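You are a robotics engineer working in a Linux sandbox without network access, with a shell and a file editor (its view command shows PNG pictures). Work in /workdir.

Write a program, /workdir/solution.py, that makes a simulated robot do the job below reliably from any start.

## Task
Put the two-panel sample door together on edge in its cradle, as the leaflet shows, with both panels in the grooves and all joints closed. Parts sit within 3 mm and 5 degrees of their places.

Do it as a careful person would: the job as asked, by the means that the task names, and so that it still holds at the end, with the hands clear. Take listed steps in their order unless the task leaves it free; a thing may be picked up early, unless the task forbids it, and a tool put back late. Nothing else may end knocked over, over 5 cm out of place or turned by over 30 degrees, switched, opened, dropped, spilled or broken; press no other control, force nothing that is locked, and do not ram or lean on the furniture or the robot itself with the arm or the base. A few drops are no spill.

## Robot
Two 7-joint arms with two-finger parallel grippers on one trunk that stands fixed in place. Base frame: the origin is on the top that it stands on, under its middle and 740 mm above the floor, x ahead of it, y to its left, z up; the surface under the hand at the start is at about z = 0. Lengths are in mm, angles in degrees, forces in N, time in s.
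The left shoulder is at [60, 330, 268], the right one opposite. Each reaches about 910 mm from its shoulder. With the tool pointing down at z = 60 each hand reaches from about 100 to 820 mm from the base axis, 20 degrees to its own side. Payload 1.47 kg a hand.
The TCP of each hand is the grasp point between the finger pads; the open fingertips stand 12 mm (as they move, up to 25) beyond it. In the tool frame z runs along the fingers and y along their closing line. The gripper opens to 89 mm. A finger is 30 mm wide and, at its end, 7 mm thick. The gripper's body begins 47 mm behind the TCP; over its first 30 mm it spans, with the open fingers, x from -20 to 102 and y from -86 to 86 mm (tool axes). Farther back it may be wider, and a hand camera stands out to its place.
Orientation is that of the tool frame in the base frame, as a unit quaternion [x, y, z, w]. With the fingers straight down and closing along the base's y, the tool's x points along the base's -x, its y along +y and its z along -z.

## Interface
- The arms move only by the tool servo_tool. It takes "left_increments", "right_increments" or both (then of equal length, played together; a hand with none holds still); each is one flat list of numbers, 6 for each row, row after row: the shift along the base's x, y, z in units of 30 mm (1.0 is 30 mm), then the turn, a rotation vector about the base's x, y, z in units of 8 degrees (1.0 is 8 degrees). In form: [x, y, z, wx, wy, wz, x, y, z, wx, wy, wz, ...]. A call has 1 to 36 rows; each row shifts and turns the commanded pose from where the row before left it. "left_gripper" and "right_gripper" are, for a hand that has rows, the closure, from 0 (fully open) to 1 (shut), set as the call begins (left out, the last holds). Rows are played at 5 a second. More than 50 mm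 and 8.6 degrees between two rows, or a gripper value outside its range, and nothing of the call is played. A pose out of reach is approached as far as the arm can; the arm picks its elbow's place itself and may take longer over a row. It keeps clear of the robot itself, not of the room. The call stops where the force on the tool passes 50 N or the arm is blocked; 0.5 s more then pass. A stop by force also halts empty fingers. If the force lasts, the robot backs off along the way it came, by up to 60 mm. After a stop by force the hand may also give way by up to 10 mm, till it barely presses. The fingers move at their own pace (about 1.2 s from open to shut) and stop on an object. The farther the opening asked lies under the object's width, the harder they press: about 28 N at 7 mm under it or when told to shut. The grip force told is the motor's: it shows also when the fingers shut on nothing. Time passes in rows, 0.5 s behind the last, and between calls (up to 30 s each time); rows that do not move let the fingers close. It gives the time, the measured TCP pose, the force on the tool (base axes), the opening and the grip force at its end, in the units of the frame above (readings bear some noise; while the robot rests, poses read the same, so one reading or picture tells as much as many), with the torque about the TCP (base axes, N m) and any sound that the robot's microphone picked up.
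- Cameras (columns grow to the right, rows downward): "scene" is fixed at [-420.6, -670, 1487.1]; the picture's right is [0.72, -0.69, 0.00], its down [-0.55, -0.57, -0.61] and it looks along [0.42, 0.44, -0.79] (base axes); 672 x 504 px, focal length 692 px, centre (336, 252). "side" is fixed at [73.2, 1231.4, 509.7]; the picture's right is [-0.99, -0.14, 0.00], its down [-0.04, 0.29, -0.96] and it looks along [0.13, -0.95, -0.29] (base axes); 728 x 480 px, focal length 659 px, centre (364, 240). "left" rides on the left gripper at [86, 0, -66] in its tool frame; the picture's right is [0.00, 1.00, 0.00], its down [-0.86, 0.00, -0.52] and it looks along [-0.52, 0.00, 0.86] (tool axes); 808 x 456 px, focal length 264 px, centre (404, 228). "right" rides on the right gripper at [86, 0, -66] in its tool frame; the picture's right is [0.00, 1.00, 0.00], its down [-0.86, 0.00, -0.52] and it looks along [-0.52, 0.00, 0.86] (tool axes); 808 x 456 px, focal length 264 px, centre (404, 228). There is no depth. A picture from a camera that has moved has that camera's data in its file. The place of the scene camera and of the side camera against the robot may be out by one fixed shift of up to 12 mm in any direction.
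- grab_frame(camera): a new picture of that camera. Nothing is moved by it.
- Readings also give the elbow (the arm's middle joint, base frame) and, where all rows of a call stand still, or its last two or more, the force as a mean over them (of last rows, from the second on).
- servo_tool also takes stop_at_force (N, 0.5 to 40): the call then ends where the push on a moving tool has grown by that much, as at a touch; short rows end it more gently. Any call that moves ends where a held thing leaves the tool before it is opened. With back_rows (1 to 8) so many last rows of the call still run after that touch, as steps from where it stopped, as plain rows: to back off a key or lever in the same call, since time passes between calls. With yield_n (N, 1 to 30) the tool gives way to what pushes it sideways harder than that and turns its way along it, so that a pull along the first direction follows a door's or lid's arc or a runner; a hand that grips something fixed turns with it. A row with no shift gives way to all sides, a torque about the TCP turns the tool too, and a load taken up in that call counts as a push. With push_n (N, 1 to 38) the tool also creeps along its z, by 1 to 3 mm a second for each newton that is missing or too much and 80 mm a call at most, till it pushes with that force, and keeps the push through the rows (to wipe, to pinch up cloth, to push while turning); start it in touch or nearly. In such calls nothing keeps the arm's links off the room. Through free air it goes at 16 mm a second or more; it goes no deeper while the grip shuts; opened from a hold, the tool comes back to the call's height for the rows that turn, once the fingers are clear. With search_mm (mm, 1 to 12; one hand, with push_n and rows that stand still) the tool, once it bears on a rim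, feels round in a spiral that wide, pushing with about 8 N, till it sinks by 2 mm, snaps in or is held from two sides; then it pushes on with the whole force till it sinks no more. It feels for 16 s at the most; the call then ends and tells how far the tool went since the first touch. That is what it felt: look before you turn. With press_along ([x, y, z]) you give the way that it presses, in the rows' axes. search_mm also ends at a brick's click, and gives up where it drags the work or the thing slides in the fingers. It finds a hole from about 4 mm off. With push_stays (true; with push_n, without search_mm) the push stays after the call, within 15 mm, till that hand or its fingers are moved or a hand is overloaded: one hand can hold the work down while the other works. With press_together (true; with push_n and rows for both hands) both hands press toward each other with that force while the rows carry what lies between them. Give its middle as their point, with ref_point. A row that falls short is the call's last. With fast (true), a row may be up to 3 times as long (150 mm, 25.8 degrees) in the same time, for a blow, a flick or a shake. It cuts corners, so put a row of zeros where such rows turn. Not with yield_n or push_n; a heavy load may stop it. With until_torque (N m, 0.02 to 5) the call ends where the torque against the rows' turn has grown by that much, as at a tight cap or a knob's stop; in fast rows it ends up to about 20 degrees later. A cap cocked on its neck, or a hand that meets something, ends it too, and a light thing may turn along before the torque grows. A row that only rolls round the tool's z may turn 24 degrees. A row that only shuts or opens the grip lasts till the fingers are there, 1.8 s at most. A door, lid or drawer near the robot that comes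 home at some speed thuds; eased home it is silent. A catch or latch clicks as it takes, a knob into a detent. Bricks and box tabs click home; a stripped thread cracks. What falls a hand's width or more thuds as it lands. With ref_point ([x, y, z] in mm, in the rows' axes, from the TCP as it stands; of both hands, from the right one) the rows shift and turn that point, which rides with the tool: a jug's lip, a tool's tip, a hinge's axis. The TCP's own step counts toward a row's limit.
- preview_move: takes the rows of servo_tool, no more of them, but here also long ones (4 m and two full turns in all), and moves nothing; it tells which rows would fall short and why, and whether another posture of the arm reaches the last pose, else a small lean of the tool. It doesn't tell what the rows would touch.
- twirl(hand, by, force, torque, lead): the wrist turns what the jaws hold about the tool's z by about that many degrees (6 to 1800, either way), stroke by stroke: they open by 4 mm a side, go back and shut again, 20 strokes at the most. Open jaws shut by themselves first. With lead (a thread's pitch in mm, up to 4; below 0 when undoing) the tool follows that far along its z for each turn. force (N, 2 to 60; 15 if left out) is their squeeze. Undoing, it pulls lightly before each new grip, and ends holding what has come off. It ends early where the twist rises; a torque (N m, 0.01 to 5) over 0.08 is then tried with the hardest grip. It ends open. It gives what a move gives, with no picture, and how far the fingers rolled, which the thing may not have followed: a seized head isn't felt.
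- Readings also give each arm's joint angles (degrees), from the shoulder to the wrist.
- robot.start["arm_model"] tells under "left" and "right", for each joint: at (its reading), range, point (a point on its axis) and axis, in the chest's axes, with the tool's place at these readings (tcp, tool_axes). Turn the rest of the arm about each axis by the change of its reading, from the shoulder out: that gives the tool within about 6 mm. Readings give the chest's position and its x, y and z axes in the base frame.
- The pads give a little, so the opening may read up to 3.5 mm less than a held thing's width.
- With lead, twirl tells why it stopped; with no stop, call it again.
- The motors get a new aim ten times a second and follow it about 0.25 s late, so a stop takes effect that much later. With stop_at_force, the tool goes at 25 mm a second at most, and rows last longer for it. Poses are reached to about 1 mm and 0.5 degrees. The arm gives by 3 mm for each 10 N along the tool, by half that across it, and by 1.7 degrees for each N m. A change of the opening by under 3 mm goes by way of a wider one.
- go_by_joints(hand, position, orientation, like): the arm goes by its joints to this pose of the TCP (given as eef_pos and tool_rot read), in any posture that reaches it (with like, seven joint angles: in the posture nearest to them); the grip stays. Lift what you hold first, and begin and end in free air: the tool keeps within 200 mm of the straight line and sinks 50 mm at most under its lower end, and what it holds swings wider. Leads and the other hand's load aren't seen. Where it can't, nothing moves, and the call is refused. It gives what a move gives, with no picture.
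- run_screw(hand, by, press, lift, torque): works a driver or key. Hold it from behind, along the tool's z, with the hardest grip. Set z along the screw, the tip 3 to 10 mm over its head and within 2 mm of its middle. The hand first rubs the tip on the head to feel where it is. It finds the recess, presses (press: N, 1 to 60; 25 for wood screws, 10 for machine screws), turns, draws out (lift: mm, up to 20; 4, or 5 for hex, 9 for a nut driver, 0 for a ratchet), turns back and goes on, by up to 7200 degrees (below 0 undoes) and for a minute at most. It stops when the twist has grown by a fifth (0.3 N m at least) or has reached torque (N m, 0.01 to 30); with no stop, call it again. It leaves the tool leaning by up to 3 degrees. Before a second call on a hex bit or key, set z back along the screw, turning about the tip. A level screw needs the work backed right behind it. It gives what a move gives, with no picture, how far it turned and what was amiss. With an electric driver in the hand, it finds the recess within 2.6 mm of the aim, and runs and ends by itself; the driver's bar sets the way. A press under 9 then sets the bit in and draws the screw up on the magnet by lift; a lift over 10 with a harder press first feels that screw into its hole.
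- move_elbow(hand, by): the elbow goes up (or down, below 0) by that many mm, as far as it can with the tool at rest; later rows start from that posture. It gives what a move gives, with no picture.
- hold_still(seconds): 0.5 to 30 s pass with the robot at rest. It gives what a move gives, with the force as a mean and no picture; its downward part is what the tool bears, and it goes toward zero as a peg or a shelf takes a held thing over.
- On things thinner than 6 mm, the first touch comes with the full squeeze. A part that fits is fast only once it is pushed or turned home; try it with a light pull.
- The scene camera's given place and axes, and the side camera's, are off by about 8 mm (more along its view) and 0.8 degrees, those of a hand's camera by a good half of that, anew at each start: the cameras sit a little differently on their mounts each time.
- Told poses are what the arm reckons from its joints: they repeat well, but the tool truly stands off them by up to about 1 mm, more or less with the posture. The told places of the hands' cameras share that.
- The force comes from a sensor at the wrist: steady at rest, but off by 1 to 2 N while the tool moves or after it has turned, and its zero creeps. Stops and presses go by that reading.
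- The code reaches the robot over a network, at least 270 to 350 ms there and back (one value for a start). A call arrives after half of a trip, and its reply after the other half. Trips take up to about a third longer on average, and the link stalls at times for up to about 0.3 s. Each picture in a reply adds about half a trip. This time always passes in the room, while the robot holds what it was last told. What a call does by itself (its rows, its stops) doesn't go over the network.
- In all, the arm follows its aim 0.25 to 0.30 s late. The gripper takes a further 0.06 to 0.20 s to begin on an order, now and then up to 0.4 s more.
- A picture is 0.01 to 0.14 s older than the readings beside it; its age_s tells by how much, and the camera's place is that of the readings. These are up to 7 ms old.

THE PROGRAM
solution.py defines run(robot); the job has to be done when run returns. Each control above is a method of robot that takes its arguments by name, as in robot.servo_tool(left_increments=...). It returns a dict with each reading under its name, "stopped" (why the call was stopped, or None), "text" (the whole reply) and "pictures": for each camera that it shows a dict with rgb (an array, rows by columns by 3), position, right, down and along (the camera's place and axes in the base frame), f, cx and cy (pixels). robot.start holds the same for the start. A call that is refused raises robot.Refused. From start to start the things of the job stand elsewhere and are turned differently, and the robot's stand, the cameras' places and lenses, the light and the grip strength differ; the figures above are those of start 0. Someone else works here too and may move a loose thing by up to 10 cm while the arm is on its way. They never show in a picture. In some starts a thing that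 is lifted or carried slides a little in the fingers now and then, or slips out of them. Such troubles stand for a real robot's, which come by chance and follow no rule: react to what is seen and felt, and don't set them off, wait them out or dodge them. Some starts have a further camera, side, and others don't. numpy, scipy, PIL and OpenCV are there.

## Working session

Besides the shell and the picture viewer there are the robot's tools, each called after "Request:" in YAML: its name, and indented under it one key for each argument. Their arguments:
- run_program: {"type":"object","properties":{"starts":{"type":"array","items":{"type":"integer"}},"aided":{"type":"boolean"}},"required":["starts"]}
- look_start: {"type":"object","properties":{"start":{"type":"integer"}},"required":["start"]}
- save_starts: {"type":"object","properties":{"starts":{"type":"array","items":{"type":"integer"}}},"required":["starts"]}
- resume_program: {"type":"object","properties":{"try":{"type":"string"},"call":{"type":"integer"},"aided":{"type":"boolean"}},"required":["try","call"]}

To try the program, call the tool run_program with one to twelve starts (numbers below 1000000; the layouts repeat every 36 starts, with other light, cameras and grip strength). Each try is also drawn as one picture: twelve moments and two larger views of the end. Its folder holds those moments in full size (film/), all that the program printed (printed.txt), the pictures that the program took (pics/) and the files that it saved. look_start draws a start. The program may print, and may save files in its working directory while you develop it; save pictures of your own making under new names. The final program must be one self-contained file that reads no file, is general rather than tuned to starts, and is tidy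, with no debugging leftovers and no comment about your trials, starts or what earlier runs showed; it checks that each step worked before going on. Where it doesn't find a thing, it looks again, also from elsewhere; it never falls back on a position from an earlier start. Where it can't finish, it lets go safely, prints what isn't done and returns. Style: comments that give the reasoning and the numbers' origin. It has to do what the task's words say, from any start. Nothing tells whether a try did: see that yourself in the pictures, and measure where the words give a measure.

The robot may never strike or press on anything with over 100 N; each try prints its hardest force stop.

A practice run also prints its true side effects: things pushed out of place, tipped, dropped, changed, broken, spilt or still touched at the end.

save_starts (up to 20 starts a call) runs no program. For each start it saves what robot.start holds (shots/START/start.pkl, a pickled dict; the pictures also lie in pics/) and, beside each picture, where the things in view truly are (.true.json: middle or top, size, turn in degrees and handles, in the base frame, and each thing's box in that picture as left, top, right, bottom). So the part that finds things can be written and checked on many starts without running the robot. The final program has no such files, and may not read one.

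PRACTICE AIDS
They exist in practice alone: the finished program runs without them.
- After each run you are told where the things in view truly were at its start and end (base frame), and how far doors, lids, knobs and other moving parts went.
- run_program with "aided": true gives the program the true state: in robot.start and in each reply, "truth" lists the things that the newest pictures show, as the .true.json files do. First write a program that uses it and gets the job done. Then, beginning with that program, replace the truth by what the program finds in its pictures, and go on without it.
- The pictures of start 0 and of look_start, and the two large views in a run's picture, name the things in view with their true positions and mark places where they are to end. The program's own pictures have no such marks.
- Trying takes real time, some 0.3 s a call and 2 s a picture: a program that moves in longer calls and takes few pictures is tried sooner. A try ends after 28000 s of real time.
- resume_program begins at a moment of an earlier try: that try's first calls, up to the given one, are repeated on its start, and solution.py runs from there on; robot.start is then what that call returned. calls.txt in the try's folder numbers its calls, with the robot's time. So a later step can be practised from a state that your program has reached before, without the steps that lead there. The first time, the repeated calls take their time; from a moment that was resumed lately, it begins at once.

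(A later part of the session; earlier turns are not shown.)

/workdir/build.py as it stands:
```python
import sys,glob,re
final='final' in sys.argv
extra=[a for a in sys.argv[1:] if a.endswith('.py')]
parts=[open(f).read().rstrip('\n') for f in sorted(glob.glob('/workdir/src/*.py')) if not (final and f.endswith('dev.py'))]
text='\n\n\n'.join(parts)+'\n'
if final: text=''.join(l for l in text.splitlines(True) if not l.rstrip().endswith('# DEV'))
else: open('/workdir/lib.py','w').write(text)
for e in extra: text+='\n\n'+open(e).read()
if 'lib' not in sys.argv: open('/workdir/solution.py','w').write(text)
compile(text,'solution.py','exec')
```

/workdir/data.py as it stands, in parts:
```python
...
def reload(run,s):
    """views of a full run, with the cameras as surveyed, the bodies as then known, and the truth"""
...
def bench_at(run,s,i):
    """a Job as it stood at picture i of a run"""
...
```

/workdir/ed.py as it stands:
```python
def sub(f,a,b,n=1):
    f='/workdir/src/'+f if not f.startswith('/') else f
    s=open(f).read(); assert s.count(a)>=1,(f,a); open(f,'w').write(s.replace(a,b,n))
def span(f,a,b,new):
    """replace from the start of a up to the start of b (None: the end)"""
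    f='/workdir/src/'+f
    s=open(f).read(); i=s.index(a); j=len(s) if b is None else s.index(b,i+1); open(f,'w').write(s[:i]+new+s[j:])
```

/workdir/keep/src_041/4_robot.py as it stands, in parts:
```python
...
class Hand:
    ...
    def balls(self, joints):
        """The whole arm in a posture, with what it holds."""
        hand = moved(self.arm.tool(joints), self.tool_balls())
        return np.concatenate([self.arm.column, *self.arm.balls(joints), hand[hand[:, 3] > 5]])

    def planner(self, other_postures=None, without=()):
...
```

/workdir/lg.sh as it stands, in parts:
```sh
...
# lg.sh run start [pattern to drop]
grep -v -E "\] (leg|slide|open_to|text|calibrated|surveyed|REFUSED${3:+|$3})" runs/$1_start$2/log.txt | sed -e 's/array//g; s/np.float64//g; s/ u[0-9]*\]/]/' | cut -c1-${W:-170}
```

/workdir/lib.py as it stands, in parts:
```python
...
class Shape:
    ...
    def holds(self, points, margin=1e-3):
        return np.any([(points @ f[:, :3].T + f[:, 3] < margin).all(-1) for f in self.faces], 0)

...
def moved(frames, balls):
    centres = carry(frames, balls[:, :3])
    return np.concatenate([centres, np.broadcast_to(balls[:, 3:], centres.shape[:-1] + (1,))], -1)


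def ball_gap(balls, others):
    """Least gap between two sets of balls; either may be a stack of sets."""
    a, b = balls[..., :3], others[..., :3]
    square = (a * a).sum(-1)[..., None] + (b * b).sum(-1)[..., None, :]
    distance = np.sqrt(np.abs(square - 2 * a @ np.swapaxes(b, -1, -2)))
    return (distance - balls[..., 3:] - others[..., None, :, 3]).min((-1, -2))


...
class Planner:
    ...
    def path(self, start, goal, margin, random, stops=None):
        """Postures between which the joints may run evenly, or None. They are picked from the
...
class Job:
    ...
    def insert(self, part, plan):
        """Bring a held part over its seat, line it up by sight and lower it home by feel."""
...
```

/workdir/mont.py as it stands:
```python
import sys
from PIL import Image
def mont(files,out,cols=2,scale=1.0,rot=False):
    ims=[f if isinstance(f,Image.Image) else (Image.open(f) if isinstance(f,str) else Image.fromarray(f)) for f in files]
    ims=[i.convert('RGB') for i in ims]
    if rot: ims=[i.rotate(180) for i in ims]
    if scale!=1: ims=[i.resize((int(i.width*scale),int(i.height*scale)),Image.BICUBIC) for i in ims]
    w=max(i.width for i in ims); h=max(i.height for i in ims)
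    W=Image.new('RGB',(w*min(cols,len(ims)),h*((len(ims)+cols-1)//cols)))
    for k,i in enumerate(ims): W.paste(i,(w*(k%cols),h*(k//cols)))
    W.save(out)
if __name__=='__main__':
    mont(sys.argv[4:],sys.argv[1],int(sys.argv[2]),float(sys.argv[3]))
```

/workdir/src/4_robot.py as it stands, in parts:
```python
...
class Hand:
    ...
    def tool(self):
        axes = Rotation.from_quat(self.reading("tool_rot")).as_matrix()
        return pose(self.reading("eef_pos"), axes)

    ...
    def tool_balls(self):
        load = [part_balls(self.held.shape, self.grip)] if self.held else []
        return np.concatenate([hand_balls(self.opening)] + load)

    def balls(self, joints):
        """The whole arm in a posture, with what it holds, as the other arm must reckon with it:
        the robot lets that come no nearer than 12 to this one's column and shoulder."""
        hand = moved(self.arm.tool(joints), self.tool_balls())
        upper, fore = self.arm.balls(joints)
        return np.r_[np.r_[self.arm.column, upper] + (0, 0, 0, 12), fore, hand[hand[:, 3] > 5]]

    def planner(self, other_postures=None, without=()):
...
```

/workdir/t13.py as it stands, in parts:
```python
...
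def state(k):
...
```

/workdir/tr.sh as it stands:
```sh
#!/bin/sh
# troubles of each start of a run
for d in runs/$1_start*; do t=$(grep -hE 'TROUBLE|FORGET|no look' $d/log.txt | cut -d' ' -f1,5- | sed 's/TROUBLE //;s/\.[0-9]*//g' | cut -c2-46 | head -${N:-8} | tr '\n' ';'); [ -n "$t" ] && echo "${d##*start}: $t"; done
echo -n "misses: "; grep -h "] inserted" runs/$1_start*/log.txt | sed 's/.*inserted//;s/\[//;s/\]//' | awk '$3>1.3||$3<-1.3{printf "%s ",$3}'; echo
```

```bash
cd /workdir && grep -E "NO PATH|advance|no look" meas/mock9.txt | sed 's/\.[0-9]//g' | cut -c1-170 | head -50; mkdir -p /tmp/old && cp data.py mock.py t5.py mont.py /tmp/old/ && python3 - <<'EOF'
import glob
parts=[open(f).read().rstrip('\n') for f in sorted(glob.glob('/workdir/keep/src_041/*.py'))]
open('/tmp/old/lib.py','w').write('\n\n\n'.join(parts)+'\n')
EOF
cd /tmp/old && ln -sfn /workdir/runs runs && ln -sfn /workdir/shots shots && mkdir -p meas && cp -n /workdir/meas/*.pkl meas/ 2>/dev/null; timeout 560 python3 mock.py 5 9 6 8
```

```text
c67 NO PATH 30 right [9, 35, 69, 126, -0, 39, 116] [-11, -56, 115, 104, 8, 64, 24] [-75, -30, 0, 110, 0, 100, 0]
c67 NO PATH 18 right [9, 35, 69, 126, -0, 39, 116] [-11, -56, 115, 104, 8, 64, 24] [-75, -30, 0, 110, 0, 100, 0]
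c70 NO PATH 30 right [-75, -30, 0, 110, 0, 100, 0] [-18, -55, 124, 98, -0, 69, 68] [-75, -30, 0, 110, 0, 100, 0]
c70 NO PATH 18 right [-75, -30, 0, 110, 0, 100, 0] [-18, -55, 124, 98, -0, 69, 68] [-75, -30, 0, 110, 0, 100, 0]
c70 NO PATH 30 right [-75, -30, 0, 110, 0, 100, 0] [-11, -40, 128, 110, -20, 61, 56] [-75, -30, 0, 110, 0, 100, 0]
c70 NO PATH 18 right [-75, -30, 0, 110, 0, 100, 0] [-11, -40, 128, 110, -20, 61, 56] [-75, -30, 0, 110, 0, 100, 0]
c70 NO PATH 30 right [-75, -30, 0, 110, 0, 100, 0] [-8, -58, 110, 106, 16, 63, -16] [-75, -30, 0, 110, 0, 100, 0]
c70 NO PATH 18 right [-75, -30, 0, 110, 0, 100, 0] [-8, -58, 110, 106, 16, 63, -16] [-75, -30, 0, 110, 0, 100, 0]
c70 NO PATH 30 right [-75, -30, 0, 110, 0, 100, 0] [-22, -63, 126, 86, 0, 77, 104] [-75, -30, 0, 110, 0, 100, 0]
c70 NO PATH 18 right [-75, -30, 0, 110, 0, 100, 0] [-22, -63, 126, 86, 0, 77, 104] [-75, -30, 0, 110, 0, 100, 0]
c70 NO PATH 30 right [-75, -30, 0, 110, 0, 100, 0] [-9, -43, 122, 116, -13, 53, 12] [-75, -30, 0, 110, 0, 100, 0]
c70 NO PATH 18 right [-75, -30, 0, 110, 0, 100, 0] [-9, -43, 122, 116, -13, 53, 12] [-75, -30, 0, 110, 0, 100, 0]
c70 no look at [ 460225316 1670921856 91744095] [-07508682 01037534 00710678]
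c78 == advance bottom stile stile [2402321468 2971376614 227872058] wanted tilt 90
c112 == advance middle rail twin [ 460225316 1670921856 91744095] wanted tilt 2
c119 NO PATH 30 right [-75, -30, 0, 110, 0, 100, 0] [-11, -56, 115, 104, 8, 64, 24] [-75, -30, 0, 110, 0, 100, 0]
c119 NO PATH 18 right [-75, -30, 0, 110, 0, 100, 0] [-11, -56, 115, 104, 8, 64, 24] [-75, -30, 0, 110, 0, 100, 0]
c119 NO PATH 30 right [-75, -30, 0, 110, 0, 100, 0] [-18, -55, 124, 98, -0, 69, 68] [-75, -30, 0, 110, 0, 100, 0]
c119 NO PATH 18 right [-75, -30, 0, 110, 0, 100, 0] [-18, -55, 124, 98, -0, 69, 68] [-75, -30, 0, 110, 0, 100, 0]
c119 NO PATH 30 right [-75, -30, 0, 110, 0, 100, 0] [-7, -44, 123, 110, -14, 59, 52] [-75, -30, 0, 110, 0, 100, 0]
c119 NO PATH 18 right [-75, -30, 0, 110, 0, 100, 0] [-7, -44, 123, 110, -14, 59, 52] [-75, -30, 0, 110, 0, 100, 0]
c119 NO PATH 30 right [-75, -30, 0, 110, 0, 100, 0] [-15, -53, 125, 103, -6, 65, 32] [-75, -30, 0, 110, 0, 100, 0]
c119 NO PATH 18 right [-75, -30, 0, 110, 0, 100, 0] [-15, -53, 125, 103, -6, 65, 32] [-75, -30, 0, 110, 0, 100, 0]
c119 NO PATH 30 right [-75, -30, 0, 110, 0, 100, 0] [-22, -63, 126, 86, 0, 77, 104] [-75, -30, 0, 110, 0, 100, 0]
c119 NO PATH 18 right [-75, -30, 0, 110, 0, 100, 0] [-22, -63, 126, 86, 0, 77, 104] [-75, -30, 0, 110, 0, 100, 0]
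c119 NO PATH 30 right [-75, -30, 0, 110, 0, 100, 0] [-17, -64, 126, 91, -4, 73, 116] [-75, -30, 0, 110, 0, 100, 0]
c119 NO PATH 18 right [-75, -30, 0, 110, 0, 100, 0] [-17, -64, 126, 91, -4, 73, 116] [-75, -30, 0, 110, 0, 100, 0]
c119 no look at [ 460225316 1670921856 91744095] [-07508682 01037534 00710678]
c119 NO PATH 30 right [-75, -30, 0, 110, 0, 100, 0] [-11, -53, 110, 101, 13, 67, 60] [-75, -30, 0, 110, 0, 100, 0]
c119 NO PATH 18 right [-75, -30, 0, 110, 0, 100, 0] [-11, -53, 110, 101, 13, 67, 60] [-75, -30, 0, 110, 0, 100, 0]
c119 NO PATH 30 right [-75, -30, 0, 110, 0, 100, 0] [-19, -55, 124, 91, -1, 75, 108] [-75, -30, 0, 110, 0, 100, 0]
c119 NO PATH 18 right [-75, -30, 0, 110, 0, 100, 0] [-19, -55, 124, 91, -1, 75, 108] [-75, -30, 0, 110, 0, 100, 0]
c119 NO PATH 30 right [-75, -30, 0, 110, 0, 100, 0] [-10, -55, 118, 100, 0, 68, 72] [-75, -30, 0, 110, 0, 100, 0]
c119 NO PATH 18 right [-75, -30, 0, 110, 0, 100, 0] [-10, -55, 118, 100, 0, 68, 72] [-75, -30, 0, 110, 0, 100, 0]
c119 NO PATH 30 right [-75, -30, 0, 110, 0, 100, 0] [-11, -57, 110, 99, 14, 70, 96] [-75, -30, 0, 110, 0, 100, 0]
c119 NO PATH 18 right [-75, -30, 0, 110, 0, 100, 0] [-11, -57, 110, 99, 14, 70, 96] [-75, -30, 0, 110, 0, 100, 0]
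c156 == advance middle rail twin [510. 200. 9000095] wanted tilt 0
c186 == advance right end rail endrail [3483046867 5544756156 90255974] wanted tilt 2
c216 == advance left end rail endrail [911369893 811171332 94604089] wanted tilt 2
c261 == advance left end rail endrail [310. 640. 9000095] wanted tilt 0
c291 == advance left panel panel [ 390. -250. 78.] wanted tilt 90
c326 == advance right panel panel [ 320. -250. 78.] wanted tilt 90
c369 == advance top stile stile [2106735398 -872677677 227187291] wanted tilt 89
5: 7/7 t719 pics98 picks7 cpu61 nopath0 nowatch0   
9: 7/7 t877 pics118 picks9 cpu150 nopath27 nowatch0   
6: 7/7 t672 pics98 picks7 cpu57 nopath1 nowatch0   
8: 7/7 t704 pics98 picks7 cpu58 nopath1 nowatch0   
```

```bash
cd /workdir && cat > /tmp/e4.py <<'EOF'
import sys; sys.path.insert(0,'/workdir')
from ed import sub
sub('4_robot.py','''        """The whole arm in a posture, with what it holds, as the other arm must reckon with it:
        the robot lets that come no nearer than 12 to this one's column and shoulder."""
        hand = moved(self.arm.tool(joints), self.tool_balls())
        upper, fore = self.arm.balls(joints)
        return np.r_[np.r_[self.arm.column, upper] + (0, 0, 0, 12), fore, hand[hand[:, 3] > 5]]
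''','''        """The whole arm in a posture, with what it holds."""
        hand = moved(self.arm.tool(joints), self.tool_balls())
        return np.concatenate([self.arm.column, *self.arm.balls(joints), hand[hand[:, 3] > 5]])
''')
EOF
python3 /tmp/e4.py && python3 build.py lib && timeout 570 python3 mock.py 5 9 6 8 4 2 27 30 31 18
```

```text
5: 7/7 t690 pics98 picks7 cpu49 nopath0 nowatch0   
9: 7/7 t911 pics120 picks9 cpu147 nopath27 nowatch0   
6: 7/7 t689 pics98 picks7 cpu65 nopath11 nowatch0   
8: 7/7 t719 pics98 picks7 cpu70 nopath3 nowatch0   
4: 7/7 t732 pics98 picks7 cpu67 nopath8 nowatch0   
2: 7/7 t796 pics107 picks8 cpu76 nopath2 nowatch0   
27: 7/7 t686 pics98 picks7 cpu55 nopath0 nowatch0   
30: 7/7 t770 pics107 picks8 cpu81 nopath4 nowatch0   
31: 7/7 t809 pics107 picks8 cpu93 nopath1 nowatch0   
18: 7/7 t733 pics107 picks8 cpu83 nopath0 nowatch0   
```

```bash
cd /workdir && for n in 6 4; do grep -E "NO PATH|advance|no look" meas/mock$n.txt | sed 's/\.[0-9]*//g' | cut -c1-150 | head -20; echo; done; python3 build.py; grep -c DEV solution.py; awk 'length>100 && !/DEV/' src/[1-8]*
```

```text
c63 == advance bottom stile stile [170 63 22] wanted tilt 89
c91 == advance middle rail twin [481 -94 9] wanted tilt 0
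c126 == advance right end rail endrail [551 202 8] wanted tilt 2
c164 == advance left end rail endrail [346 122 33] wanted tilt 10
c196 == advance left panel panel [ 390 -450 78] wanted tilt 90
c231 == advance right panel panel [ 321 -450 78] wanted tilt 90
c251 NO PATH 30 left [-75, -30, 0, 110, 0, 100, 0] [15, -43, 100, 112, -36, 69, 28] [50, -20, -4, 112, -22, 108, 133]
c251 NO PATH 30 left [-75, -30, 0, 110, 0, 100, 0] [16, -47, 88, 106, -27, 70, 44] [50, -20, -4, 112, -22, 108, 133]
c251 NO PATH 30 left [-75, -30, 0, 110, 0, 100, 0] [3, -44, 110, 120, -50, 68, 72] [50, -20, -4, 112, -22, 108, 133]
c251 NO PATH 30 left [-75, -30, 0, 110, 0, 100, 0] [-49, 4, 146, 109, -45, 71, -44] [50, -20, -4, 112, -22, 108, 133]
c251 NO PATH 18 left [-75, -30, 0, 110, 0, 100, 0] [15, -43, 100, 112, -36, 69, 28] [50, -20, -4, 112, -22, 108, 133]
c251 NO PATH 18 left [-75, -30, 0, 110, 0, 100, 0] [16, -47, 88, 106, -27, 70, 44] [50, -20, -4, 112, -22, 108, 133]
c251 NO PATH 18 left [-75, -30, 0, 110, 0, 100, 0] [3, -44, 110, 120, -50, 68, 72] [50, -20, -4, 112, -22, 108, 133]
c269 == advance top stile stile [ 190 -292 23] wanted tilt 90
c269 NO PATH 30 left [-49, 4, 146, 109, -45, 71, -44] [-75, -30, 0, 110, 0, 100, 0] [50, -19, -6, 133, -22, 88, 140]
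c269 NO PATH 30 right [50, -19, -6, 133, -22, 88, 140] [-75, -30, 0, 110, 0, 100, 0] [-49, 4, 146, 109, -45, 71, -44]
c269 NO PATH 30 left [-49, 4, 146, 109, -45, 71, -44] [-75, -30, 0, 110, 0, 100, 0] [50, -19, -6, 133, -22, 88, 140]
c269 NO PATH 22 left [-49, 4, 146, 109, -45, 71, -44] [-75, -30, 0, 110, 0, 100, 0] [50, -19, -6, 133, -22, 88, 140]

c60 NO PATH 30 left [-75, -30, 0, 110, 0, 100, 0] [-15, -57, 119, 105, 3, 65, 144] [-75, -30, 0, 110, 0, 100, 0]
c60 NO PATH 18 left [-75, -30, 0, 110, 0, 100, 0] [-15, -57, 119, 105, 3, 65, 144] [-75, -30, 0, 110, 0, 100, 0]
c60 NO PATH 30 left [-75, -30, 0, 110, 0, 100, 0] [-22, -61, 123, 88, -0, 83, 140] [-75, -30, 0, 110, 0, 100, 0]
c60 NO PATH 18 left [-75, -30, 0, 110, 0, 100, 0] [-22, -61, 123, 88, -0, 83, 140] [-75, -30, 0, 110, 0, 100, 0]
c67 == advance bottom stile stile [251 142 22] wanted tilt 90
c98 == advance middle rail twin [552 28 9] wanted tilt 0
c131 == advance right end rail endrail [ 431 -104 11 ] wanted tilt 2
c165 == advance left end rail endrail [ 99 -129 9] wanted tilt 1
c167 NO PATH 30 left [11, 36, 17, 101, 65, 83, 144] [-15, -57, 119, 105, 3, 65, 144] [-75, -30, 0, 110, 0, 100, 0]
c167 NO PATH 18 left [11, 36, 17, 101, 65, 83, 144] [-15, -57, 119, 105, 3, 65, 144] [-75, -30, 0, 110, 0, 100, 0]
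c169 NO PATH 30 left [-75, -30, 0, 110, 0, 100, 0] [-4, 35, 102, 135, -54, 58, -48] [-75, -30, 0, 110, 0, 100, 0]
c204 == advance left panel panel [ 390 -400 78] wanted tilt 90
c243 == advance right panel panel [ 321 -400 78] wanted tilt 90
c279 == advance top stile stile [ 229 -315 22] wanted tilt 90
c297 NO PATH 30 left [-75, -30, 0, 110, 0, 100, 0] [64, 32, 11, 104, 17, 15, -36] [-75, -30, 0, 110, 0, 100, 0]

31
```

Request:
run_program:
  starts: [175,174,162,171,180,181,182,183,184,185]
  aided: true

```text
start 175: the program ran to its end; ended at 1203 s after 606 calls; force stops 0; side effects: none; picture: runs/044_start175/film.png
truly, at the start (base frame, mm): grooved door stile middle [144.0, 85.0, 23.0], turned -178.0 degrees; grooved door stile middle [187.0, -342.0, 23.0], turned -107.0 degrees; door end rail middle [154.0, 200.0, 10.0], turned 97.0 degrees; twin-grooved door rail middle [313.0, 168.0, 36.0], turned 85.0 degrees; door end rail middle [462.0, -58.0, 10.0], turned 122.0 degrees; small primed panel middle [321.0, -450.0, 78.0], turned -90.0 degrees; small primed panel middle [390.0, -450.0, 78.0], turned -90.0 degrees; leaflet middle [552.0, -469.0, 133.0], turned -82.0 degrees
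truly, at the end (base frame, mm): grooved door stile middle [325.0, -130.0, 35.0], turned -90.0 degrees; grooved door stile middle [325.0, -130.0, 210.0], turned -90.0 degrees; door end rail middle [325.0, -277.0, 122.0], turned 90.0 degrees; twin-grooved door rail middle [325.0, -130.0, 122.0], turned -90.0 degrees; door end rail middle [326.0, 18.0, 122.0], turned -90.0 degrees; small primed panel middle [326.0, -56.0, 121.0], turned -90.0 degrees; small primed panel middle [325.0, -203.0, 121.0], turned 90.0 degrees
Looking again: a part is no longer where it was.
Looking again: the right arm finds no clear way.
Looking again: the fingers were stopped on their way down.
The door is together.

start 174: the program ran to its end; ended at 1032 s after 496 calls; force stops 0; side effects: none; picture: runs/044_start174/film.png
truly, at the start (base frame, mm): grooved door stile middle [146.0, 136.0, 23.0], turned 88.0 degrees; grooved door stile middle [212.0, -151.0, 23.0], turned -89.0 degrees; door end rail middle [474.0, 194.0, 10.0], turned -73.0 degrees; twin-grooved door rail middle [203.0, 242.0, 36.0], turned -72.0 degrees; door end rail middle [451.0, -8.0, 10.0], turned 174.0 degrees; small primed panel middle [320.0, -350.0, 78.0], turned -90.0 degrees; small primed panel middle [390.0, -350.0, 78.0], turned -90.0 degrees; leaflet middle [567.0, -376.0, 133.0], turned -99.0 degrees
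truly, at the end (base frame, mm): grooved door stile middle [325.0, -29.0, 35.0], turned 90.0 degrees; grooved door stile middle [325.0, -30.0, 210.0], turned -90.0 degrees; door end rail middle [325.0, -177.0, 122.0], turned 90.0 degrees; twin-grooved door rail middle [325.0, -30.0, 122.0], turned 91.0 degrees; door end rail middle [325.0, 118.0, 122.0], turned -90.0 degrees; small primed panel middle [324.0, 44.0, 121.0], turned 90.0 degrees; small primed panel middle [325.0, -104.0, 121.0], turned -90.0 degrees
Looking again: a part has slipped out of the fingers.
The door is together.

start 162: the program ran to its end; ended at 896 s after 449 calls; force stops 0; side effects: none; picture: runs/044_start162/film.png
truly, at the start (base frame, mm): grooved door stile middle [209.0, 227.0, 23.0], turned -70.0 degrees; grooved door stile middle [208.0, -203.0, 23.0], turned -98.0 degrees; door end rail middle [144.0, 87.0, 10.0], turned 6.0 degrees; twin-grooved door rail middle [411.0, 120.0, 10.0], turned 22.0 degrees; door end rail middle [571.0, 68.0, 10.0], turned -106.0 degrees; small primed panel middle [321.0, -300.0, 78.0], turned -90.0 degrees; small primed panel middle [390.0, -300.0, 78.0], turned -90.0 degrees; leaflet middle [581.0, -288.0, 133.0], turned -88.0 degrees
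truly, at the end (base frame, mm): grooved door stile middle [325.0, 20.0, 35.0], turned 90.0 degrees; grooved door stile middle [324.0, 19.0, 210.0], turned -90.0 degrees; door end rail middle [324.0, 167.0, 122.0], turned -90.0 degrees; twin-grooved door rail middle [325.0, 20.0, 122.0], turned -90.0 degrees; door end rail middle [325.0, -128.0, 122.0], turned 90.0 degrees; small primed panel middle [325.0, -54.0, 121.0], turned -90.0 degrees; small primed panel middle [325.0, 93.0, 121.0], turned -90.0 degrees; thick washer middle [240.0, -745.0, 24.0], turned -90.0 degrees
The door is together.

start 171: the program ran to its end; ended at 982 s after 500 calls; force stops 0; side effects: none; picture: runs/044_start171/film.png
truly, at the start (base frame, mm): grooved door stile middle [182.0, 203.0, 23.0], turned 178.0 degrees; grooved door stile middle [152.0, -100.0, 23.0], turned -84.0 degrees; door end rail middle [465.0, 153.0, 10.0], turned -87.0 degrees; twin-grooved door rail middle [427.0, 26.0, 12.0], turned 132.0 degrees; door end rail middle [144.0, 127.0, 10.0], turned -84.0 degrees; small primed panel middle [321.0, -350.0, 78.0], turned -90.0 degrees; small primed panel middle [390.0, -350.0, 78.0], turned -90.0 degrees; leaflet middle [571.0, -322.0, 133.0], turned -94.0 degrees
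truly, at the end (base frame, mm): grooved door stile middle [325.0, -30.0, 35.0], turned -90.0 degrees; grooved door stile middle [325.0, -30.0, 210.0], turned 90.0 degrees; door end rail middle [325.0, -178.0, 122.0], turned 90.0 degrees; twin-grooved door rail middle [325.0, -30.0, 122.0], turned -90.0 degrees; door end rail middle [325.0, 117.0, 122.0], turned -90.0 degrees; small primed panel middle [325.0, 44.0, 121.0], turned 90.0 degrees; small primed panel middle [326.0, -104.0, 121.0], turned -90.0 degrees
Looking again: the left arm finds no clear way.
The door is together.

start 180: the program ran to its end; ended at 1149 s after 630 calls; force stops 0; side effects: none; picture: runs/044_start180/film.png
truly, at the start (base frame, mm): grooved door stile middle [170.0, 212.0, 23.0], turned -82.0 degrees; grooved door stile middle [262.0, -175.0, 23.0], turned -89.0 degrees; door end rail middle [451.0, 292.0, 16.0], turned 80.0 degrees; twin-grooved door rail middle [533.0, 228.0, 10.0], turned 172.0 degrees; door end rail middle [373.0, 219.0, 86.0], turned 73.0 degrees; small primed panel middle [320.0, -250.0, 78.0], turned -90.0 degrees; small primed panel middle [390.0, -250.0, 78.0], turned -90.0 degrees; leaflet middle [579.0, -181.0, 133.0], turned -99.0 degrees
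truly, at the end (base frame, mm): grooved door stile middle [325.0, 71.0, 35.0], turned 90.0 degrees; grooved door stile middle [325.0, 70.0, 210.0], turned 90.0 degrees; door end rail middle [325.0, 218.0, 122.0], turned -90.0 degrees; twin-grooved door rail middle [325.0, 70.0, 122.0], turned -91.0 degrees; door end rail middle [325.0, -77.0, 122.0], turned 89.0 degrees; small primed panel middle [326.0, 144.0, 121.0], turned 90.0 degrees; small primed panel middle [325.0, -3.0, 121.0], turned -90.0 degrees; thick washer middle [240.0, -695.0, 24.0], turned -90.0 degrees; thick washer middle [240.0, -745.0, 24.0], turned -90.0 degrees
Looking again: a part doesn't go in.
The door is together.

start 181: the program ran to its end; ended at 920 s after 466 calls; force stops 0; side effects: none; picture: runs/044_start181/film.png
truly, at the start (base frame, mm): grooved door stile middle [202.0, 429.0, 23.0], turned 101.0 degrees; grooved door stile middle [167.0, -55.0, 23.0], turned -92.0 degrees; door end rail middle [473.0, 235.0, 10.0], turned 52.0 degrees; twin-grooved door rail middle [166.0, 197.0, 10.0], turned 87.0 degrees; door end rail middle [514.0, 119.0, 10.0], turned -135.0 degrees; small primed panel middle [320.0, -250.0, 78.0], turned -90.0 degrees; small primed panel middle [390.0, -250.0, 78.0], turned -90.0 degrees; leaflet middle [562.0, -274.0, 133.0], turned -84.0 degrees
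truly, at the end (base frame, mm): grooved door stile middle [325.0, 70.0, 35.0], turned -90.0 degrees; grooved door stile middle [326.0, 70.0, 210.0], turned -90.0 degrees; door end rail middle [326.0, 217.0, 122.0], turned -90.0 degrees; twin-grooved door rail middle [325.0, 70.0, 122.0], turned -90.0 degrees; door end rail middle [325.0, -78.0, 122.0], turned 90.0 degrees; small primed panel middle [325.0, -4.0, 121.0], turned -90.0 degrees; small primed panel middle [326.0, 144.0, 121.0], turned 90.0 degrees; thick washer middle [240.0, -695.0, 24.0], turned -90.0 degrees; thick washer middle [240.0, -745.0, 24.0], turned -90.0 degrees
Looking again: something nearby has moved.
The door is together.

start 182: the program ran to its end; ended at 941 s after 476 calls; force stops 0; side effects: none; picture: runs/044_start182/film.png
truly, at the start (base frame, mm): grooved door stile middle [170.0, 239.0, 23.0], turned 99.0 degrees; grooved door stile middle [210.0, -167.0, 23.0], turned -101.0 degrees; door end rail middle [485.0, 39.0, 21.0], turned 115.0 degrees; twin-grooved door rail middle [521.0, 119.0, 10.0], turned -45.0 degrees; door end rail middle [240.0, 178.0, 23.0], turned -16.0 degrees; small primed panel middle [328.0, -301.0, 78.0], turned -90.0 degrees; small primed panel middle [384.0, -300.0, 78.0], turned -90.0 degrees; leaflet middle [574.0, -203.0, 133.0], turned -94.0 degrees
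truly, at the end (base frame, mm): grooved door stile middle [325.0, 21.0, 35.0], turned -90.0 degrees; grooved door stile middle [325.0, 21.0, 210.0], turned 90.0 degrees; door end rail middle [325.0, 169.0, 122.0], turned -90.0 degrees; twin-grooved door rail middle [325.0, 21.0, 122.0], turned -90.0 degrees; door end rail middle [325.0, -126.0, 122.0], turned 90.0 degrees; small primed panel middle [325.0, -52.0, 121.0], turned -90.0 degrees; small primed panel middle [325.0, 95.0, 121.0], turned 90.0 degrees; thick washer middle [240.0, -745.0, 24.0], turned -90.0 degrees
The door is together.

start 183: the program ran to its end; ended at 846 s after 419 calls; force stops 0; side effects: none; picture: runs/044_start183/film.png
truly, at the start (base frame, mm): grooved door stile middle [474.0, 148.0, 23.0], turned -118.0 degrees; grooved door stile middle [195.0, -136.0, 23.0], turned -98.0 degrees; door end rail middle [161.0, 120.0, 10.0], turned -81.0 degrees; twin-grooved door rail middle [399.0, 505.0, 10.0], turned -40.0 degrees; door end rail middle [210.0, 305.0, 10.0], turned 168.0 degrees; small primed panel middle [321.0, -300.0, 78.0], turned -90.0 degrees; small primed panel middle [390.0, -300.0, 78.0], turned -90.0 degrees; leaflet middle [556.0, -237.0, 133.0], turned -93.0 degrees
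truly, at the end (base frame, mm): grooved door stile middle [325.0, 19.0, 35.0], turned -90.0 degrees; grooved door stile middle [325.0, 19.0, 210.0], turned -90.0 degrees; door end rail middle [325.0, -128.0, 122.0], turned 90.0 degrees; twin-grooved door rail middle [325.0, 19.0, 122.0], turned 89.0 degrees; door end rail middle [325.0, 167.0, 122.0], turned -90.0 degrees; small primed panel middle [325.0, -54.0, 121.0], turned -90.0 degrees; small primed panel middle [325.0, 92.0, 121.0], turned -90.0 degrees; thick washer middle [240.0, -745.0, 24.0], turned -90.0 degrees
The door is together.

start 184: the program ran to its end; ended at 844 s after 429 calls; force stops 0; side effects: none; picture: runs/044_start184/film.png
truly, at the start (base frame, mm): grooved door stile middle [252.0, 142.0, 23.0], turned -94.0 degrees; grooved door stile middle [230.0, -316.0, 23.0], turned -94.0 degrees; door end rail middle [101.0, -129.0, 10.0], turned 166.0 degrees; twin-grooved door rail middle [554.0, 29.0, 10.0], turned 126.0 degrees; door end rail middle [432.0, -105.0, 12.0], turned 67.0 degrees; small primed panel middle [321.0, -400.0, 78.0], turned -90.0 degrees; small primed panel middle [390.0, -400.0, 78.0], turned -90.0 degrees; leaflet middle [619.0, -372.0, 133.0], turned -91.0 degrees
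truly, at the end (base frame, mm): grooved door stile middle [325.0, -79.0, 35.0], turned -90.0 degrees; grooved door stile middle [325.0, -80.0, 210.0], turned -90.0 degrees; door end rail middle [325.0, 68.0, 122.0], turned -90.0 degrees; twin-grooved door rail middle [325.0, -80.0, 122.0], turned 90.0 degrees; door end rail middle [325.0, -227.0, 122.0], turned 90.0 degrees; small primed panel middle [325.0, -6.0, 121.0], turned -90.0 degrees; small primed panel middle [325.0, -154.0, 121.0], turned 90.0 degrees
The door is together.

start 185: the program ran to its end; ended at 849 s after 434 calls; force stops 0; side effects: none; picture: runs/044_start185/film.png
truly, at the start (base frame, mm): grooved door stile middle [361.0, 195.0, 23.0], turned -8.0 degrees; grooved door stile middle [213.0, -148.0, 23.0], turned -81.0 degrees; door end rail middle [114.0, 166.0, 10.0], turned 117.0 degrees; twin-grooved door rail middle [609.0, 238.0, 10.0], turned 26.0 degrees; door end rail middle [427.0, 31.0, 10.0], turned 7.0 degrees; small primed panel middle [320.0, -350.0, 78.0], turned -90.0 degrees; small primed panel middle [390.0, -350.0, 78.0], turned -90.0 degrees; leaflet middle [559.0, -359.0, 133.0], turned -90.0 degrees
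truly, at the end (base frame, mm): grooved door stile middle [325.0, -30.0, 35.0], turned -90.0 degrees; grooved door stile middle [325.0, -30.0, 210.0], turned -90.0 degrees; door end rail middle [325.0, 118.0, 122.0], turned -89.0 degrees; twin-grooved door rail middle [325.0, -30.0, 122.0], turned 90.0 degrees; door end rail middle [325.0, -177.0, 122.0], turned 90.0 degrees; small primed panel middle [325.0, -103.0, 121.0], turned -90.0 degrees; small primed panel middle [325.0, 44.0, 121.0], turned -90.0 degrees
The door is together.
```

```bash
cd /workdir && python3 build.py final; N=20 ./tr.sh 044; grep -c "can't reach" runs/044*/log.txt | tr '\n' ' '; echo; grep -B70 "doesn't go in" runs/044_start180/log.txt | grep -v "] text" | sed -e 's/array//g; s/np.float64//g; s/ u[0-9]*\]/]/; s/stopped in row.*/STOP/' | cut -c1-170 | head -64
```

```text
171: c214 the left arm finds no clear way;
174: c223 a part has slipped out of the fingers;c224 FORGET endrail [453 -7 79];
175: c230 FORGET endrail [510 -59 9];c230 a part is no longer where it was;c273 the right arm finds no clear way;c317 the fingers were stopped on their way do;
180: c507 a part doesn't go in;c535 FORGET panel [ 389 -249 79];
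181: c197 something nearby has moved;
misses: -4.4 135.85 138.46 
runs/044_start162/log.txt:0 runs/044_start171/log.txt:1 runs/044_start174/log.txt:0 runs/044_start175/log.txt:27 runs/044_start180/log.txt:0 runs/044_start181/log.txt:0 runs/044_start182/log.txt:0 runs/044_start183/log.txt:0 runs/044_start184/log.txt:0 runs/044_start185/log.txt:0 
[c380 p91 t751] leg left [ 441. -177. 202.] [ 7. 37. 47. 91. 10. 53. 36.] off 0 open 30.00
[c382 p92 t752] recheck panel 2 [ 389.37 -249.8 79.04] (([0.1 , 0.12, 0.38, 0.01, 0.11, 0.32]), (0.73))
[c382 p92 t752] pick left cost 1.36 tcp [ 0. 6.37 48.26] z [ 0. -0.26 -0.97] width 6.00 to [325. -4. 121.] 30.00 30.00
[c383 p92 t755] open_to 30.00 -> 30.00 grip 0.1 F [-0.7 0. 0.1]
[c384 p92 t758] leg left [ 435. -245. 261.] [ 35. 32. 22. 78. 13. 56. -22.] off 1 open 30.00
[c385 p92 t759] leg left [ 394. -243. 198.] [ 43. 32. 19. 84. -0. 54. -32.] off 2 open 30.00
[c388 p93 t764] slide left [ -2.4 -0. -70. -0. 0. -0. ] left [ 0.4 -0.2 0.4 -0. -0. -0.1] F [0. 0.3 0.3] open 30.00
[c391 p94 t768] open_to -6.00 -> 6.00 grip 27.5 F [0.1 0.4 0.3]
[c392 p94 t772] slide left [ 0. 0. 70. 0. 0. 0.] left [ 0.4 -0.2 -0.5 0.1 -0. -0.2] F [ 0.3 -0.2 -0.4] open 6.00
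[c393 p94 t774] leg left [324. 19. 388.] [ 38. -22. 5. 116. 13. 76. -50.] off 0 open 6.00
[c394 p94 t775] leg left [325. 3. 373.] [ 39. -20. 5. 117. 13. 73. -48.] off 1 open 6.00
[c394 p94 t775] watcher [3.2, 3.7, 3.9, 4.4, 5.8, 5.8, 5.9, 6.1]
[c395 p94 t780] leg right [ 410. -277. 271.] [-31. 2. 34. 107. 7. 101. -27.] off 2 open 42.80
[c396 p94 t781] leg right [ 429. -176. 237.] [-37. 21. 51. 103. 14. 97. -31.] off 2 open 42.80
[c397 p94 t783] leg right [441. -91. 281.] [-44. 39. 69. 98. 20. 92. -36.] off 1 open 42.80
[c401 p96 t786] held 2 moved [ 0.18 1.24 -1.16 0.4 0.05 -0.58] share 0.55 shown [1 1 1 1 1 1] [ 0.1 -0.13 -0.03 0.03 0.02 0. ] [-0.28 0.02 0.22 -0.01 -0.05 -0.01]
[c402 p96 t790] slide left [ -0.3 -0.7 -31.7 -0.6 -0.1 0.6] left [ 0. 5. -12.5 1.1 0.8 0.4] F [ 0.1 -9.2 15.1] open 6.00
[c403 p96 t791] slide left [ 0. 0. -19. 0. 0. 0.] left [ -0.1 6.8 -28.5 1.5 1.1 0.3] F [-0.3 -1.2 1.2] open 6.00 STOP
[c407 p98 t794] doubt twin [324.46 69.81 121.19] 1 131 331 [ 0.7 2.48 1.15 0.05 -0.11 0.02]
[c407 p98 t794] held 2 moved [ 0.57 17.84 -34.64 16.58 -0.22 0.73] share 0.77 shown [1 1 1 1 1 1] [ 0.05 -0.02 0.06 0. 0.01 -0. ] [-0.28 0.02 0.24 -0.01 -0.05 -0.01]
[c408 p98 t796] slide left [0. 0. 0. 0. 0. 0.] left [-0.2 6.4 -9.6 1.4 1. 0.3] F [-0.2 -1.3 1.9] open 6.00
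[c412 p100 t800] doubt twin [324.46 69.81 121.19] 1 134 318 [ 0.66 2.46 1.1 0.06 -0.12 0.03]
[c412 p100 t800] held 2 moved [ 0.1 -0.02 0.12 0.04 -0.01 -0.05] share 0.78 shown [1 1 1 1 1 1] [ 0.03 -0.09 0.02 0.02 0.01 -0. ] [-0.28 0.03 0.22 -0.01 -0.05 -0.01]
[c413 p100 t803] slide left [ 0.4 6.1 34.3 -16.6 0.2 -0.3] left [-0.4 6.1 -9.7 1.3 0.8 -0. ] F [ 0.1 -0.3 -0.8] open 6.00
[c414 p100 t805] slide left [ 0. 0. -19. 0. 0. 0.] left [ 0.1 5.6 -9.2 1.3 0.8 -0. ] F [-0.2 0.1 -0.2] open 6.00
[c418 p102 t808] held 2 moved [ 0.09 0.32 -0.66 0.06 -0.06 -0.03] share 0.72 shown [1 1 1 1 1 1] [-0.02 0.14 0.01 -0.04 -0. -0. ] [-0.26 0.02 0.21 -0.01 -0.04 -0.02]
[c419 p102 t811] slide left [ 0. 0. 19. 0. 0. 0.] left [ 0.1 6. -8.5 1.2 0.8 -0. ] F [-0.3 0.3 -0.7] open 6.00
[c423 p104 t814] held 2 moved [-0.29 -0.2 0.32 -0.2 0.11 -0.05] share 0.77 shown [1 1 1 1 1 1] [-0.02 0.11 -0.11 -0.04 -0. 0.01] [-0.26 0.02 0.23 -0.01 -0.05 -0.01]
[c424 p104 t815] slide left [ 0. 1.6 0.6 -0. -0. 0.1] left [ 0.4 6. -9. 1.6 1. 0.1] F [-0.7 -0.1 -0.5] open 6.00
[c425 p104 t818] slide left [ 0. 0. -19. 0. 0. 0.] left [-0.4 6.2 -9.2 1.5 1.1 0. ] F [ 0.4 0.1 -0.5] open 6.00
[c429 p106 t821] held 2 moved [ 0.07 -0.3 -0.03 -0.14 -0.17 0.13] share 0.77 shown [1 1 1 1 1 1] [ 0.03 0.08 -0.18 -0.03 0.01 0. ] [-0.27 0.02 0.22 -0.01 -0.05 -0.01]
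[c430 p106 t823] slide left [ 0. 0. 19. 0. 0. 0.] left [ 0.3 5.9 -8.8 1.6 1. 0.1] F [ 0.3 0.3 -0.5] open 6.00
[c434 p108 t826] held 2 moved [ 0.26 0.02 -0.08 0.06 0.13 0.05] share 0.78 shown [1 1 1 1 1 1] [-0.05 0.1 -0.02 -0.03 -0.01 0.01] [-0.27 0.02 0.24 -0.01 -0.05 -0.01]
[c435 p108 t828] slide left [-0. -3.9 0.2 0.1 0. -0.2] left [-0.4 6.2 -8.2 1.7 1.1 -0. ] F [ 0.1 0.2 -0.7] open 6.00
[c436 p108 t830] slide left [ 0. 0. -19. 0. 0. 0.] left [ 0.5 5.9 -8.4 1.6 1.1 0. ] F [ 0.2 -0.1 -0.3] open 6.00
[c440 p110 t834] held 2 moved [ 0.25 -0.02 0.19 0.01 -0.12 0.09] share 0.77 shown [1 1 1 1 1 1] [ 0.01 0.11 -0.12 -0.04 0. -0.02] [-0.26 0.03 0.25 -0.01 -0.05 -0.01]
[c441 p110 t836] slide left [ 0. 0. 19. 0. 0. 0.] left [ 0.5 6. -7.6 1.6 1.1 -0.1] F [ 0.2 0.2 -0.8] open 6.00
[c445 p112 t839] held 2 moved [-0.1 -0.08 0.89 0.01 0.17 0.04] share 0.79 shown [1 1 1 1 1 1] [-0.03 0.19 -0.01 -0.05 0. 0.01] [-0.29 0.04 0.2 -0.01 -0.05 -0.01]
[c446 p112 t841] slide left [-1.7 2. -0.4 -0. -0. 0. ] left [-0.2 6. -8.4 1.6 1.1 -0.1] F [ 0.2 0.2 -0.8] open 6.00
[c447 p112 t843] slide left [ 0. 0. -19. 0. 0. 0.] left [ 0. 6.2 -8.1 1.6 1.1 -0.1] F [ 0.1 0.3 -0.5] open 6.00
[c449 p113 t844] doubt endrail [324.77 -78.57 121.64] 1 40 98 [-0.42 -0.15 0.02 -0. 0.05 0.04]
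[c451 p114 t846] held 2 moved [-0.05 -0.02 -0.25 -0.01 -0.26 0.02] share 0.77 shown [1 1 1 1 1 1] [-0.03 0. -0.11 -0.01 -0.01 -0.01] [-0.26 0.02 0.22 -0.01 -0.04 -0.02]
[c452 p114 t848] slide left [ 0. 0. 19. 0. 0. 0.] left [ 0.3 6.3 -7.3 1.6 1.1 -0.1] F [-0.2 0.3 -1.2] open 6.00
[c456 p116 t851] held 2 moved [-0.08 -0.11 0.13 -0.02 0.12 -0.13] share 0.79 shown [1 1 1 1 1 1] [ 0.06 0.07 -0.04 -0.02 0.02 0.02] [-0.27 0.05 0.23 -0.01 -0.05 -0.01]
[c457 p116 t853] slide left [ 3.5 -0. 0.2 0. 0.1 0.1] left [-0.4 6.1 -8.1 1.2 1. 0. ] F [ 0.1 0. -0.3] open 6.00
[c458 p116 t856] slide left [ 0. 0. -19. 0. 0. 0.] left [-0.2 5.5 -7.9 1.2 1. 0.2] F [-0.2 -0.1 -0.8] open 6.00
[c462 p118 t859] held 2 moved [-0.01 -0.14 0. 0.02 0.02 0.37] share 0.75 shown [1 1 1 1 1 1] [ 0.09 0.08 -0.08 -0.03 0.02 -0.01] [-0.26 0.01 0.25 -0.01 -0.04 -0.01]
[c463 p118 t861] slide left [ 0. 0. 19. 0. 0. 0.] left [ 0.2 6. -6.9 1.2 1. 0. ] F [-0.3 0. -1. ] open 6.00
[c467 p120 t864] held 2 moved [-0.02 0.34 0.27 -0.03 0.05 -0.28] share 0.79 shown [1 1 1 1 1 1] [-0.04 0.14 0. -0.03 -0.01 -0. ] [-0.26 0.04 0.23 -0.01 -0.04 -0.01]
[c468 p120 t866] slide left [-1.7 -0.2 -0.2 0. -0.1 -0.3] left [ 0.4 5.6 -7.2 1.2 0.9 -0.1] F [-0.5 0.3 -1.1] open 6.00
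[c469 p120 t868] slide left [ 0. 0. -19. 0. 0. 0.] left [ 0.2 6.3 -7.7 1.2 0.9 -0.1] F [ 0.2 -0.1 -0.6] open 6.00
[c473 p122 t871] held 2 moved [ 0.08 -0.21 -0.35 0.04 0.04 -0.04] share 0.73 shown [1 1 1 1 1 1] [-0.02 0.13 -0.11 -0.05 0. 0.01] [-0.25 0.03 0.25 -0.01 -0.04 -0.01]
[c474 p122 t873] slide left [ 0. 0. 19. 0. 0. 0.] left [ 0.2 5.8 -7.2 1.2 0.7 -0.2] F [ 0.1 0. -0.5] open 6.00
[c478 p124 t877] held 2 moved [ 0.25 0.09 -0.01 -0.03 -0.16 -0.1 ] share 0.75 shown [1 1 1 1 1 1] [ 0.03 0.09 -0.01 -0.02 0.01 0.01] [-0.25 0.03 0.24 -0.01 -0.04 -0.01]
[c479 p124 t879] slide left [-0.2 4.2 0.3 -0. -0.1 0. ] left [ 0.5 5.7 -7.6 1.4 0.8 -0.2] F [ 0.2 0.1 -0.7] open 6.00
[c480 p124 t881] slide left [ 0. 0. -19. 0. 0. 0.] left [-0. 6.1 -7.2 1.7 1. -0.1] F [ 0.1 -0.2 -0.7] open 6.00
[c484 p126 t884] held 2 moved [ 0.12 0.08 -0.15 0.11 -0.18 -0.11] share 0.77 shown [1 1 1 1 1 1] [ 0.06 0.19 -0.11 -0.06 0.02 0. ] [-0.25 0.03 0.26 -0.01 -0.04 -0.01]
[c485 p126 t886] slide left [ 0. 0. 19. 0. 0. 0.] left [ 0.6 6.1 -7.2 1.6 1. -0. ] F [ 0.3 -0.3 -0.8] open 6.00
[c489 p128 t889] held 2 moved [ 0.39 -0.33 -0.03 -0.1 0.1 0.07] share 0.81 shown [1 1 1 1 1 1] [-0.05 0.08 -0.07 -0.03 -0.01 0.01] [-0.29 0.03 0.22 -0.01 -0.05 -0.01]
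[c490 p128 t891] slide left [-0.2 -7.8 0.1 -0.1 0. 0.1] left [ 0.1 6.1 -7.3 1.5 1.1 -0. ] F [ 0.2 -0.2 -1.1] open 6.00
[c491 p128 t894] slide left [ 0. 0. -19. 0. 0. 0.] left [ 0.4 6. -6.5 1.6 1.1 0. ] F [ 0. -0.1 -0.7] open 6.00
[c495 p130 t897] held 2 moved [-0.01 0.13 0.15 0.03 0.01 -0.02] share 0.75 shown [1 1 1 1 1 1] [-0.05 0. -0.12 -0.02 -0.01 -0.01] [-0.25 0.02 0.25 -0.01 -0.05 -0.01]
[c496 p130 t899] slide left [ 0. 0. 19. 0. 0. 0.] left [ 0.3 6.3 -6.4 1.5 1. 0.1] F [ 0.3 0.2 -0.6] open 6.00
[c498 p131 t900] doubt endrail [324.77 -78.57 121.64] 1 30 62 [-1.36 0.8 -0. 0.03 0.07 0.07]
```

```bash
cd /workdir && cat > t34.py <<'EOF'
from data import *
cams,V=reload('044',180)
mont([V[i].rgb for i in (95,96,97,98)],'v/a.png',2,1)
for i in (96,98,100):
    print(i,[(t['name'][-10:],t['centre'],t['tilt']) for t in V[i].truth if 'stile' not in t['name'] and 'leaf' not in t['name']],V[i].state['left_eef_pos'],V[i].state['right_eef_pos'])
job,V=bench_at('044',180,96); b=job.bench; L,R=b.hands
print(ball_gap(L.balls(L.joints),R.balls(R.joints)))
EOF
python3 build.py lib; python3 t34.py; sed -n '/c498 p131/,/c540 /p' runs/044_start180/log.txt | grep -v -E "\] (text|leg)" | sed -e 's/array//g; s/np.float64//g; s/ u[0-9]*\]/]/; s/stopped in row.*/STOP/' | cut -c1-170 | head -24; grep "c403 " runs/044_start180/log.txt | tail -1 | cut -c100-500
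```

```text
96 [('r end rail', [325.0, 217.0, 122.0], 0), (' door rail', [325.0, 69.0, 122.0], 0), ('r end rail', [325.0, -79.0, 122.0], 0), ('imed panel', [326.0, 144.0, 121.0], 0), ('imed panel', [325.0, -1.0, 284.0], 1)] [325.1, 2.6, 373.2] [441.3, -90.8, 280.7]
98 [('r end rail', [326.0, 225.0, 125.0], 5), (' door rail', [326.0, 78.0, 124.0], 5), ('r end rail', [325.0, -77.0, 122.0], 0), ('imed panel', [326.0, 152.0, 126.0], 5), ('imed panel', [326.0, 7.0, 267.0], 15)] [324.8, -4.7, 351.1] [441.3, -90.8, 280.8]
100 [('r end rail', [326.0, 224.0, 125.0], 5), (' door rail', [326.0, 78.0, 124.0], 5), ('r end rail', [325.0, -77.0, 122.0], 0), ('imed panel', [326.0, 151.0, 126.0], 5), ('imed panel', [326.0, 7.0, 267.0], 15)] [324.8, -4.6, 351.1] [441.3, -90.8, 280.8]
122.90436075274832
[c498 p131 t900] doubt endrail [324.77 -78.57 121.64] 1 30 62 [-1.36 0.8 -0. 0.03 0.07 0.07]
[c500 p132 t902] held 2 moved [-0.57 -0.22 -0.49 -0.19 -0.22 -0.51] share 0.79 shown [1 1 1 1 1 1] [-0.1 0.06 -0.04 -0.02 -0.02 -0. ] [-0.27 0.03 0.22 -0.01 -0.04 -0.01]
[c501 p132 t904] slide left [ 0.7 3.7 -0.1 0.2 0.2 0.5] left [ 0.1 5.9 -6.2 1.1 0.9 0.2] F [ 0.3 0. -0.3] open 6.00
[c502 p132 t906] slide left [ 0. 0. -19. 0. 0. 0.] left [-0.4 6.3 -6. 1.3 1.1 0.1] F [ 0.3 0.2 -0.8] open 6.00
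[c506 p134 t909] held 2 moved [0.12 0.38 0.34 0.18 0.23 0.63] share 0.75 shown [1 1 1 1 1 1] [ 0.07 0.08 -0.11 -0.03 0.01 -0.01] [-0.27 0.05 0.2 -0.01 -0.05 -0.01]
[c507 p134 t912] slide left [ 0. 0. 19. 0. 0. 0.] left [-0.2 6.4 -5.7 1.1 0.9 0.2] F [-0.2 0.1 -1.1] open 6.00
[c507 p134 t912] TROUBLE a part doesn't go in
[c508 p134 t914] slide left [ 0.2 0. 30. 0. 0. 0. ] left [ 0.2 5.9 -5.8 1.1 0.9 0.2] F [ 0.2 -0.1 -0.9] open 6.00
[c513 p134 t923] slide left [ -0.9 5. -9.1 -17. 0.3 0.7] left [ 0.3 -0.2 0.4 -0.1 -0.1 -0.2] F [ 0.2 -0.1 -0.3] open 6.00
[c514 p134 t925] slide left [ 0. 0. -41. 0. 0. 0.] left [ -0.1 0.4 -34.4 -0.1 0. -0.2] F [ 0.3 -0.6 0.7] open 6.00 STOP
[c515 p134 t927] open_to 30.00 -> 30.00 grip 0.1 F [-0.5 -0.3 -0.2]
[c516 p134 t929] slide left [ 2.9 0. 69.9 0. 0. 0. ] left [-0.2 -0.1 0. -0.1 0. -0.2] F [ 0.1 -0.2 -0.1] open 30.00
[c519 p135 t934] doubt panel [ 389.48 -249.67 79.42] 1 31 167 [-0.27 -0.22 0.01 0.02 -0.02 -0.03]
[c523 p136 t941] doubt panel [ 389.48 -249.67 79.42] 1 47 207 [ 0. -0.02 -0.09 0.01 -0.02 -0. ]
[c529 p137 t953] doubt panel [ 389.48 -249.67 79.42] 1 41 189 [-0.79 -0.22 0.07 -0. 0. -0.01]
[c532 p138 t958] doubt panel [ 389.48 -249.67 79.42] 1 48 162 [ 0.85 2.11 -0.29 -0.01 0.07 -0.03]
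[c535 p139 t963] doubt panel [ 389.48 -249.67 79.42] 1 29 188 [ 0.11 -0.04 0.01 -0.01 -0.03 0. ]
[c535 p139 t963] leaflet [ 0.26 -0.07 0. -0. -0. -0.06]
[c535 p139 t963] doubt panel [ 389.48 -249.67 79.42] 5 224 910 [ 1.37 2.45 -0.13 0.04 0.15 -0.04]
[c535 p139 t963] FORGET panel [ 389.48 -249.67 79.42]
[c535 p139 t963] searched [([ 389.48, -249.67])] ('panel', ([325.7, 143.7, 121.5])) ('stile', ([324.9, 70.2, 34.3])) ('stile', ([ 262.4, -175.5, 22.5])) ('endrail', ([324
[c535 p139 t963] grooves (([325., -79., 122.]), ([-0.96, 1.14])) (([325., 217., 122.]), ([-0.88, 0.65])) (([324., 70., 121.]), ([0.91, 0.88]))
[c535 p139 t963] == advance right panel panel [ 381.85 -243.12 78.52] wanted tilt 86
[c541 p141 t976] recheck panel 2 [ 381.85 -243.12 78.52] (([-0.17, -0.03, -0.38, -0.05, -0.12, 0.15]), (0.86))
1.2 1.2] open 6.00 stopped in row 4 (left hand): the force on the tool changed by as much as was asked; the commanded pose now lies on the row's line, as far along as the tool got
```

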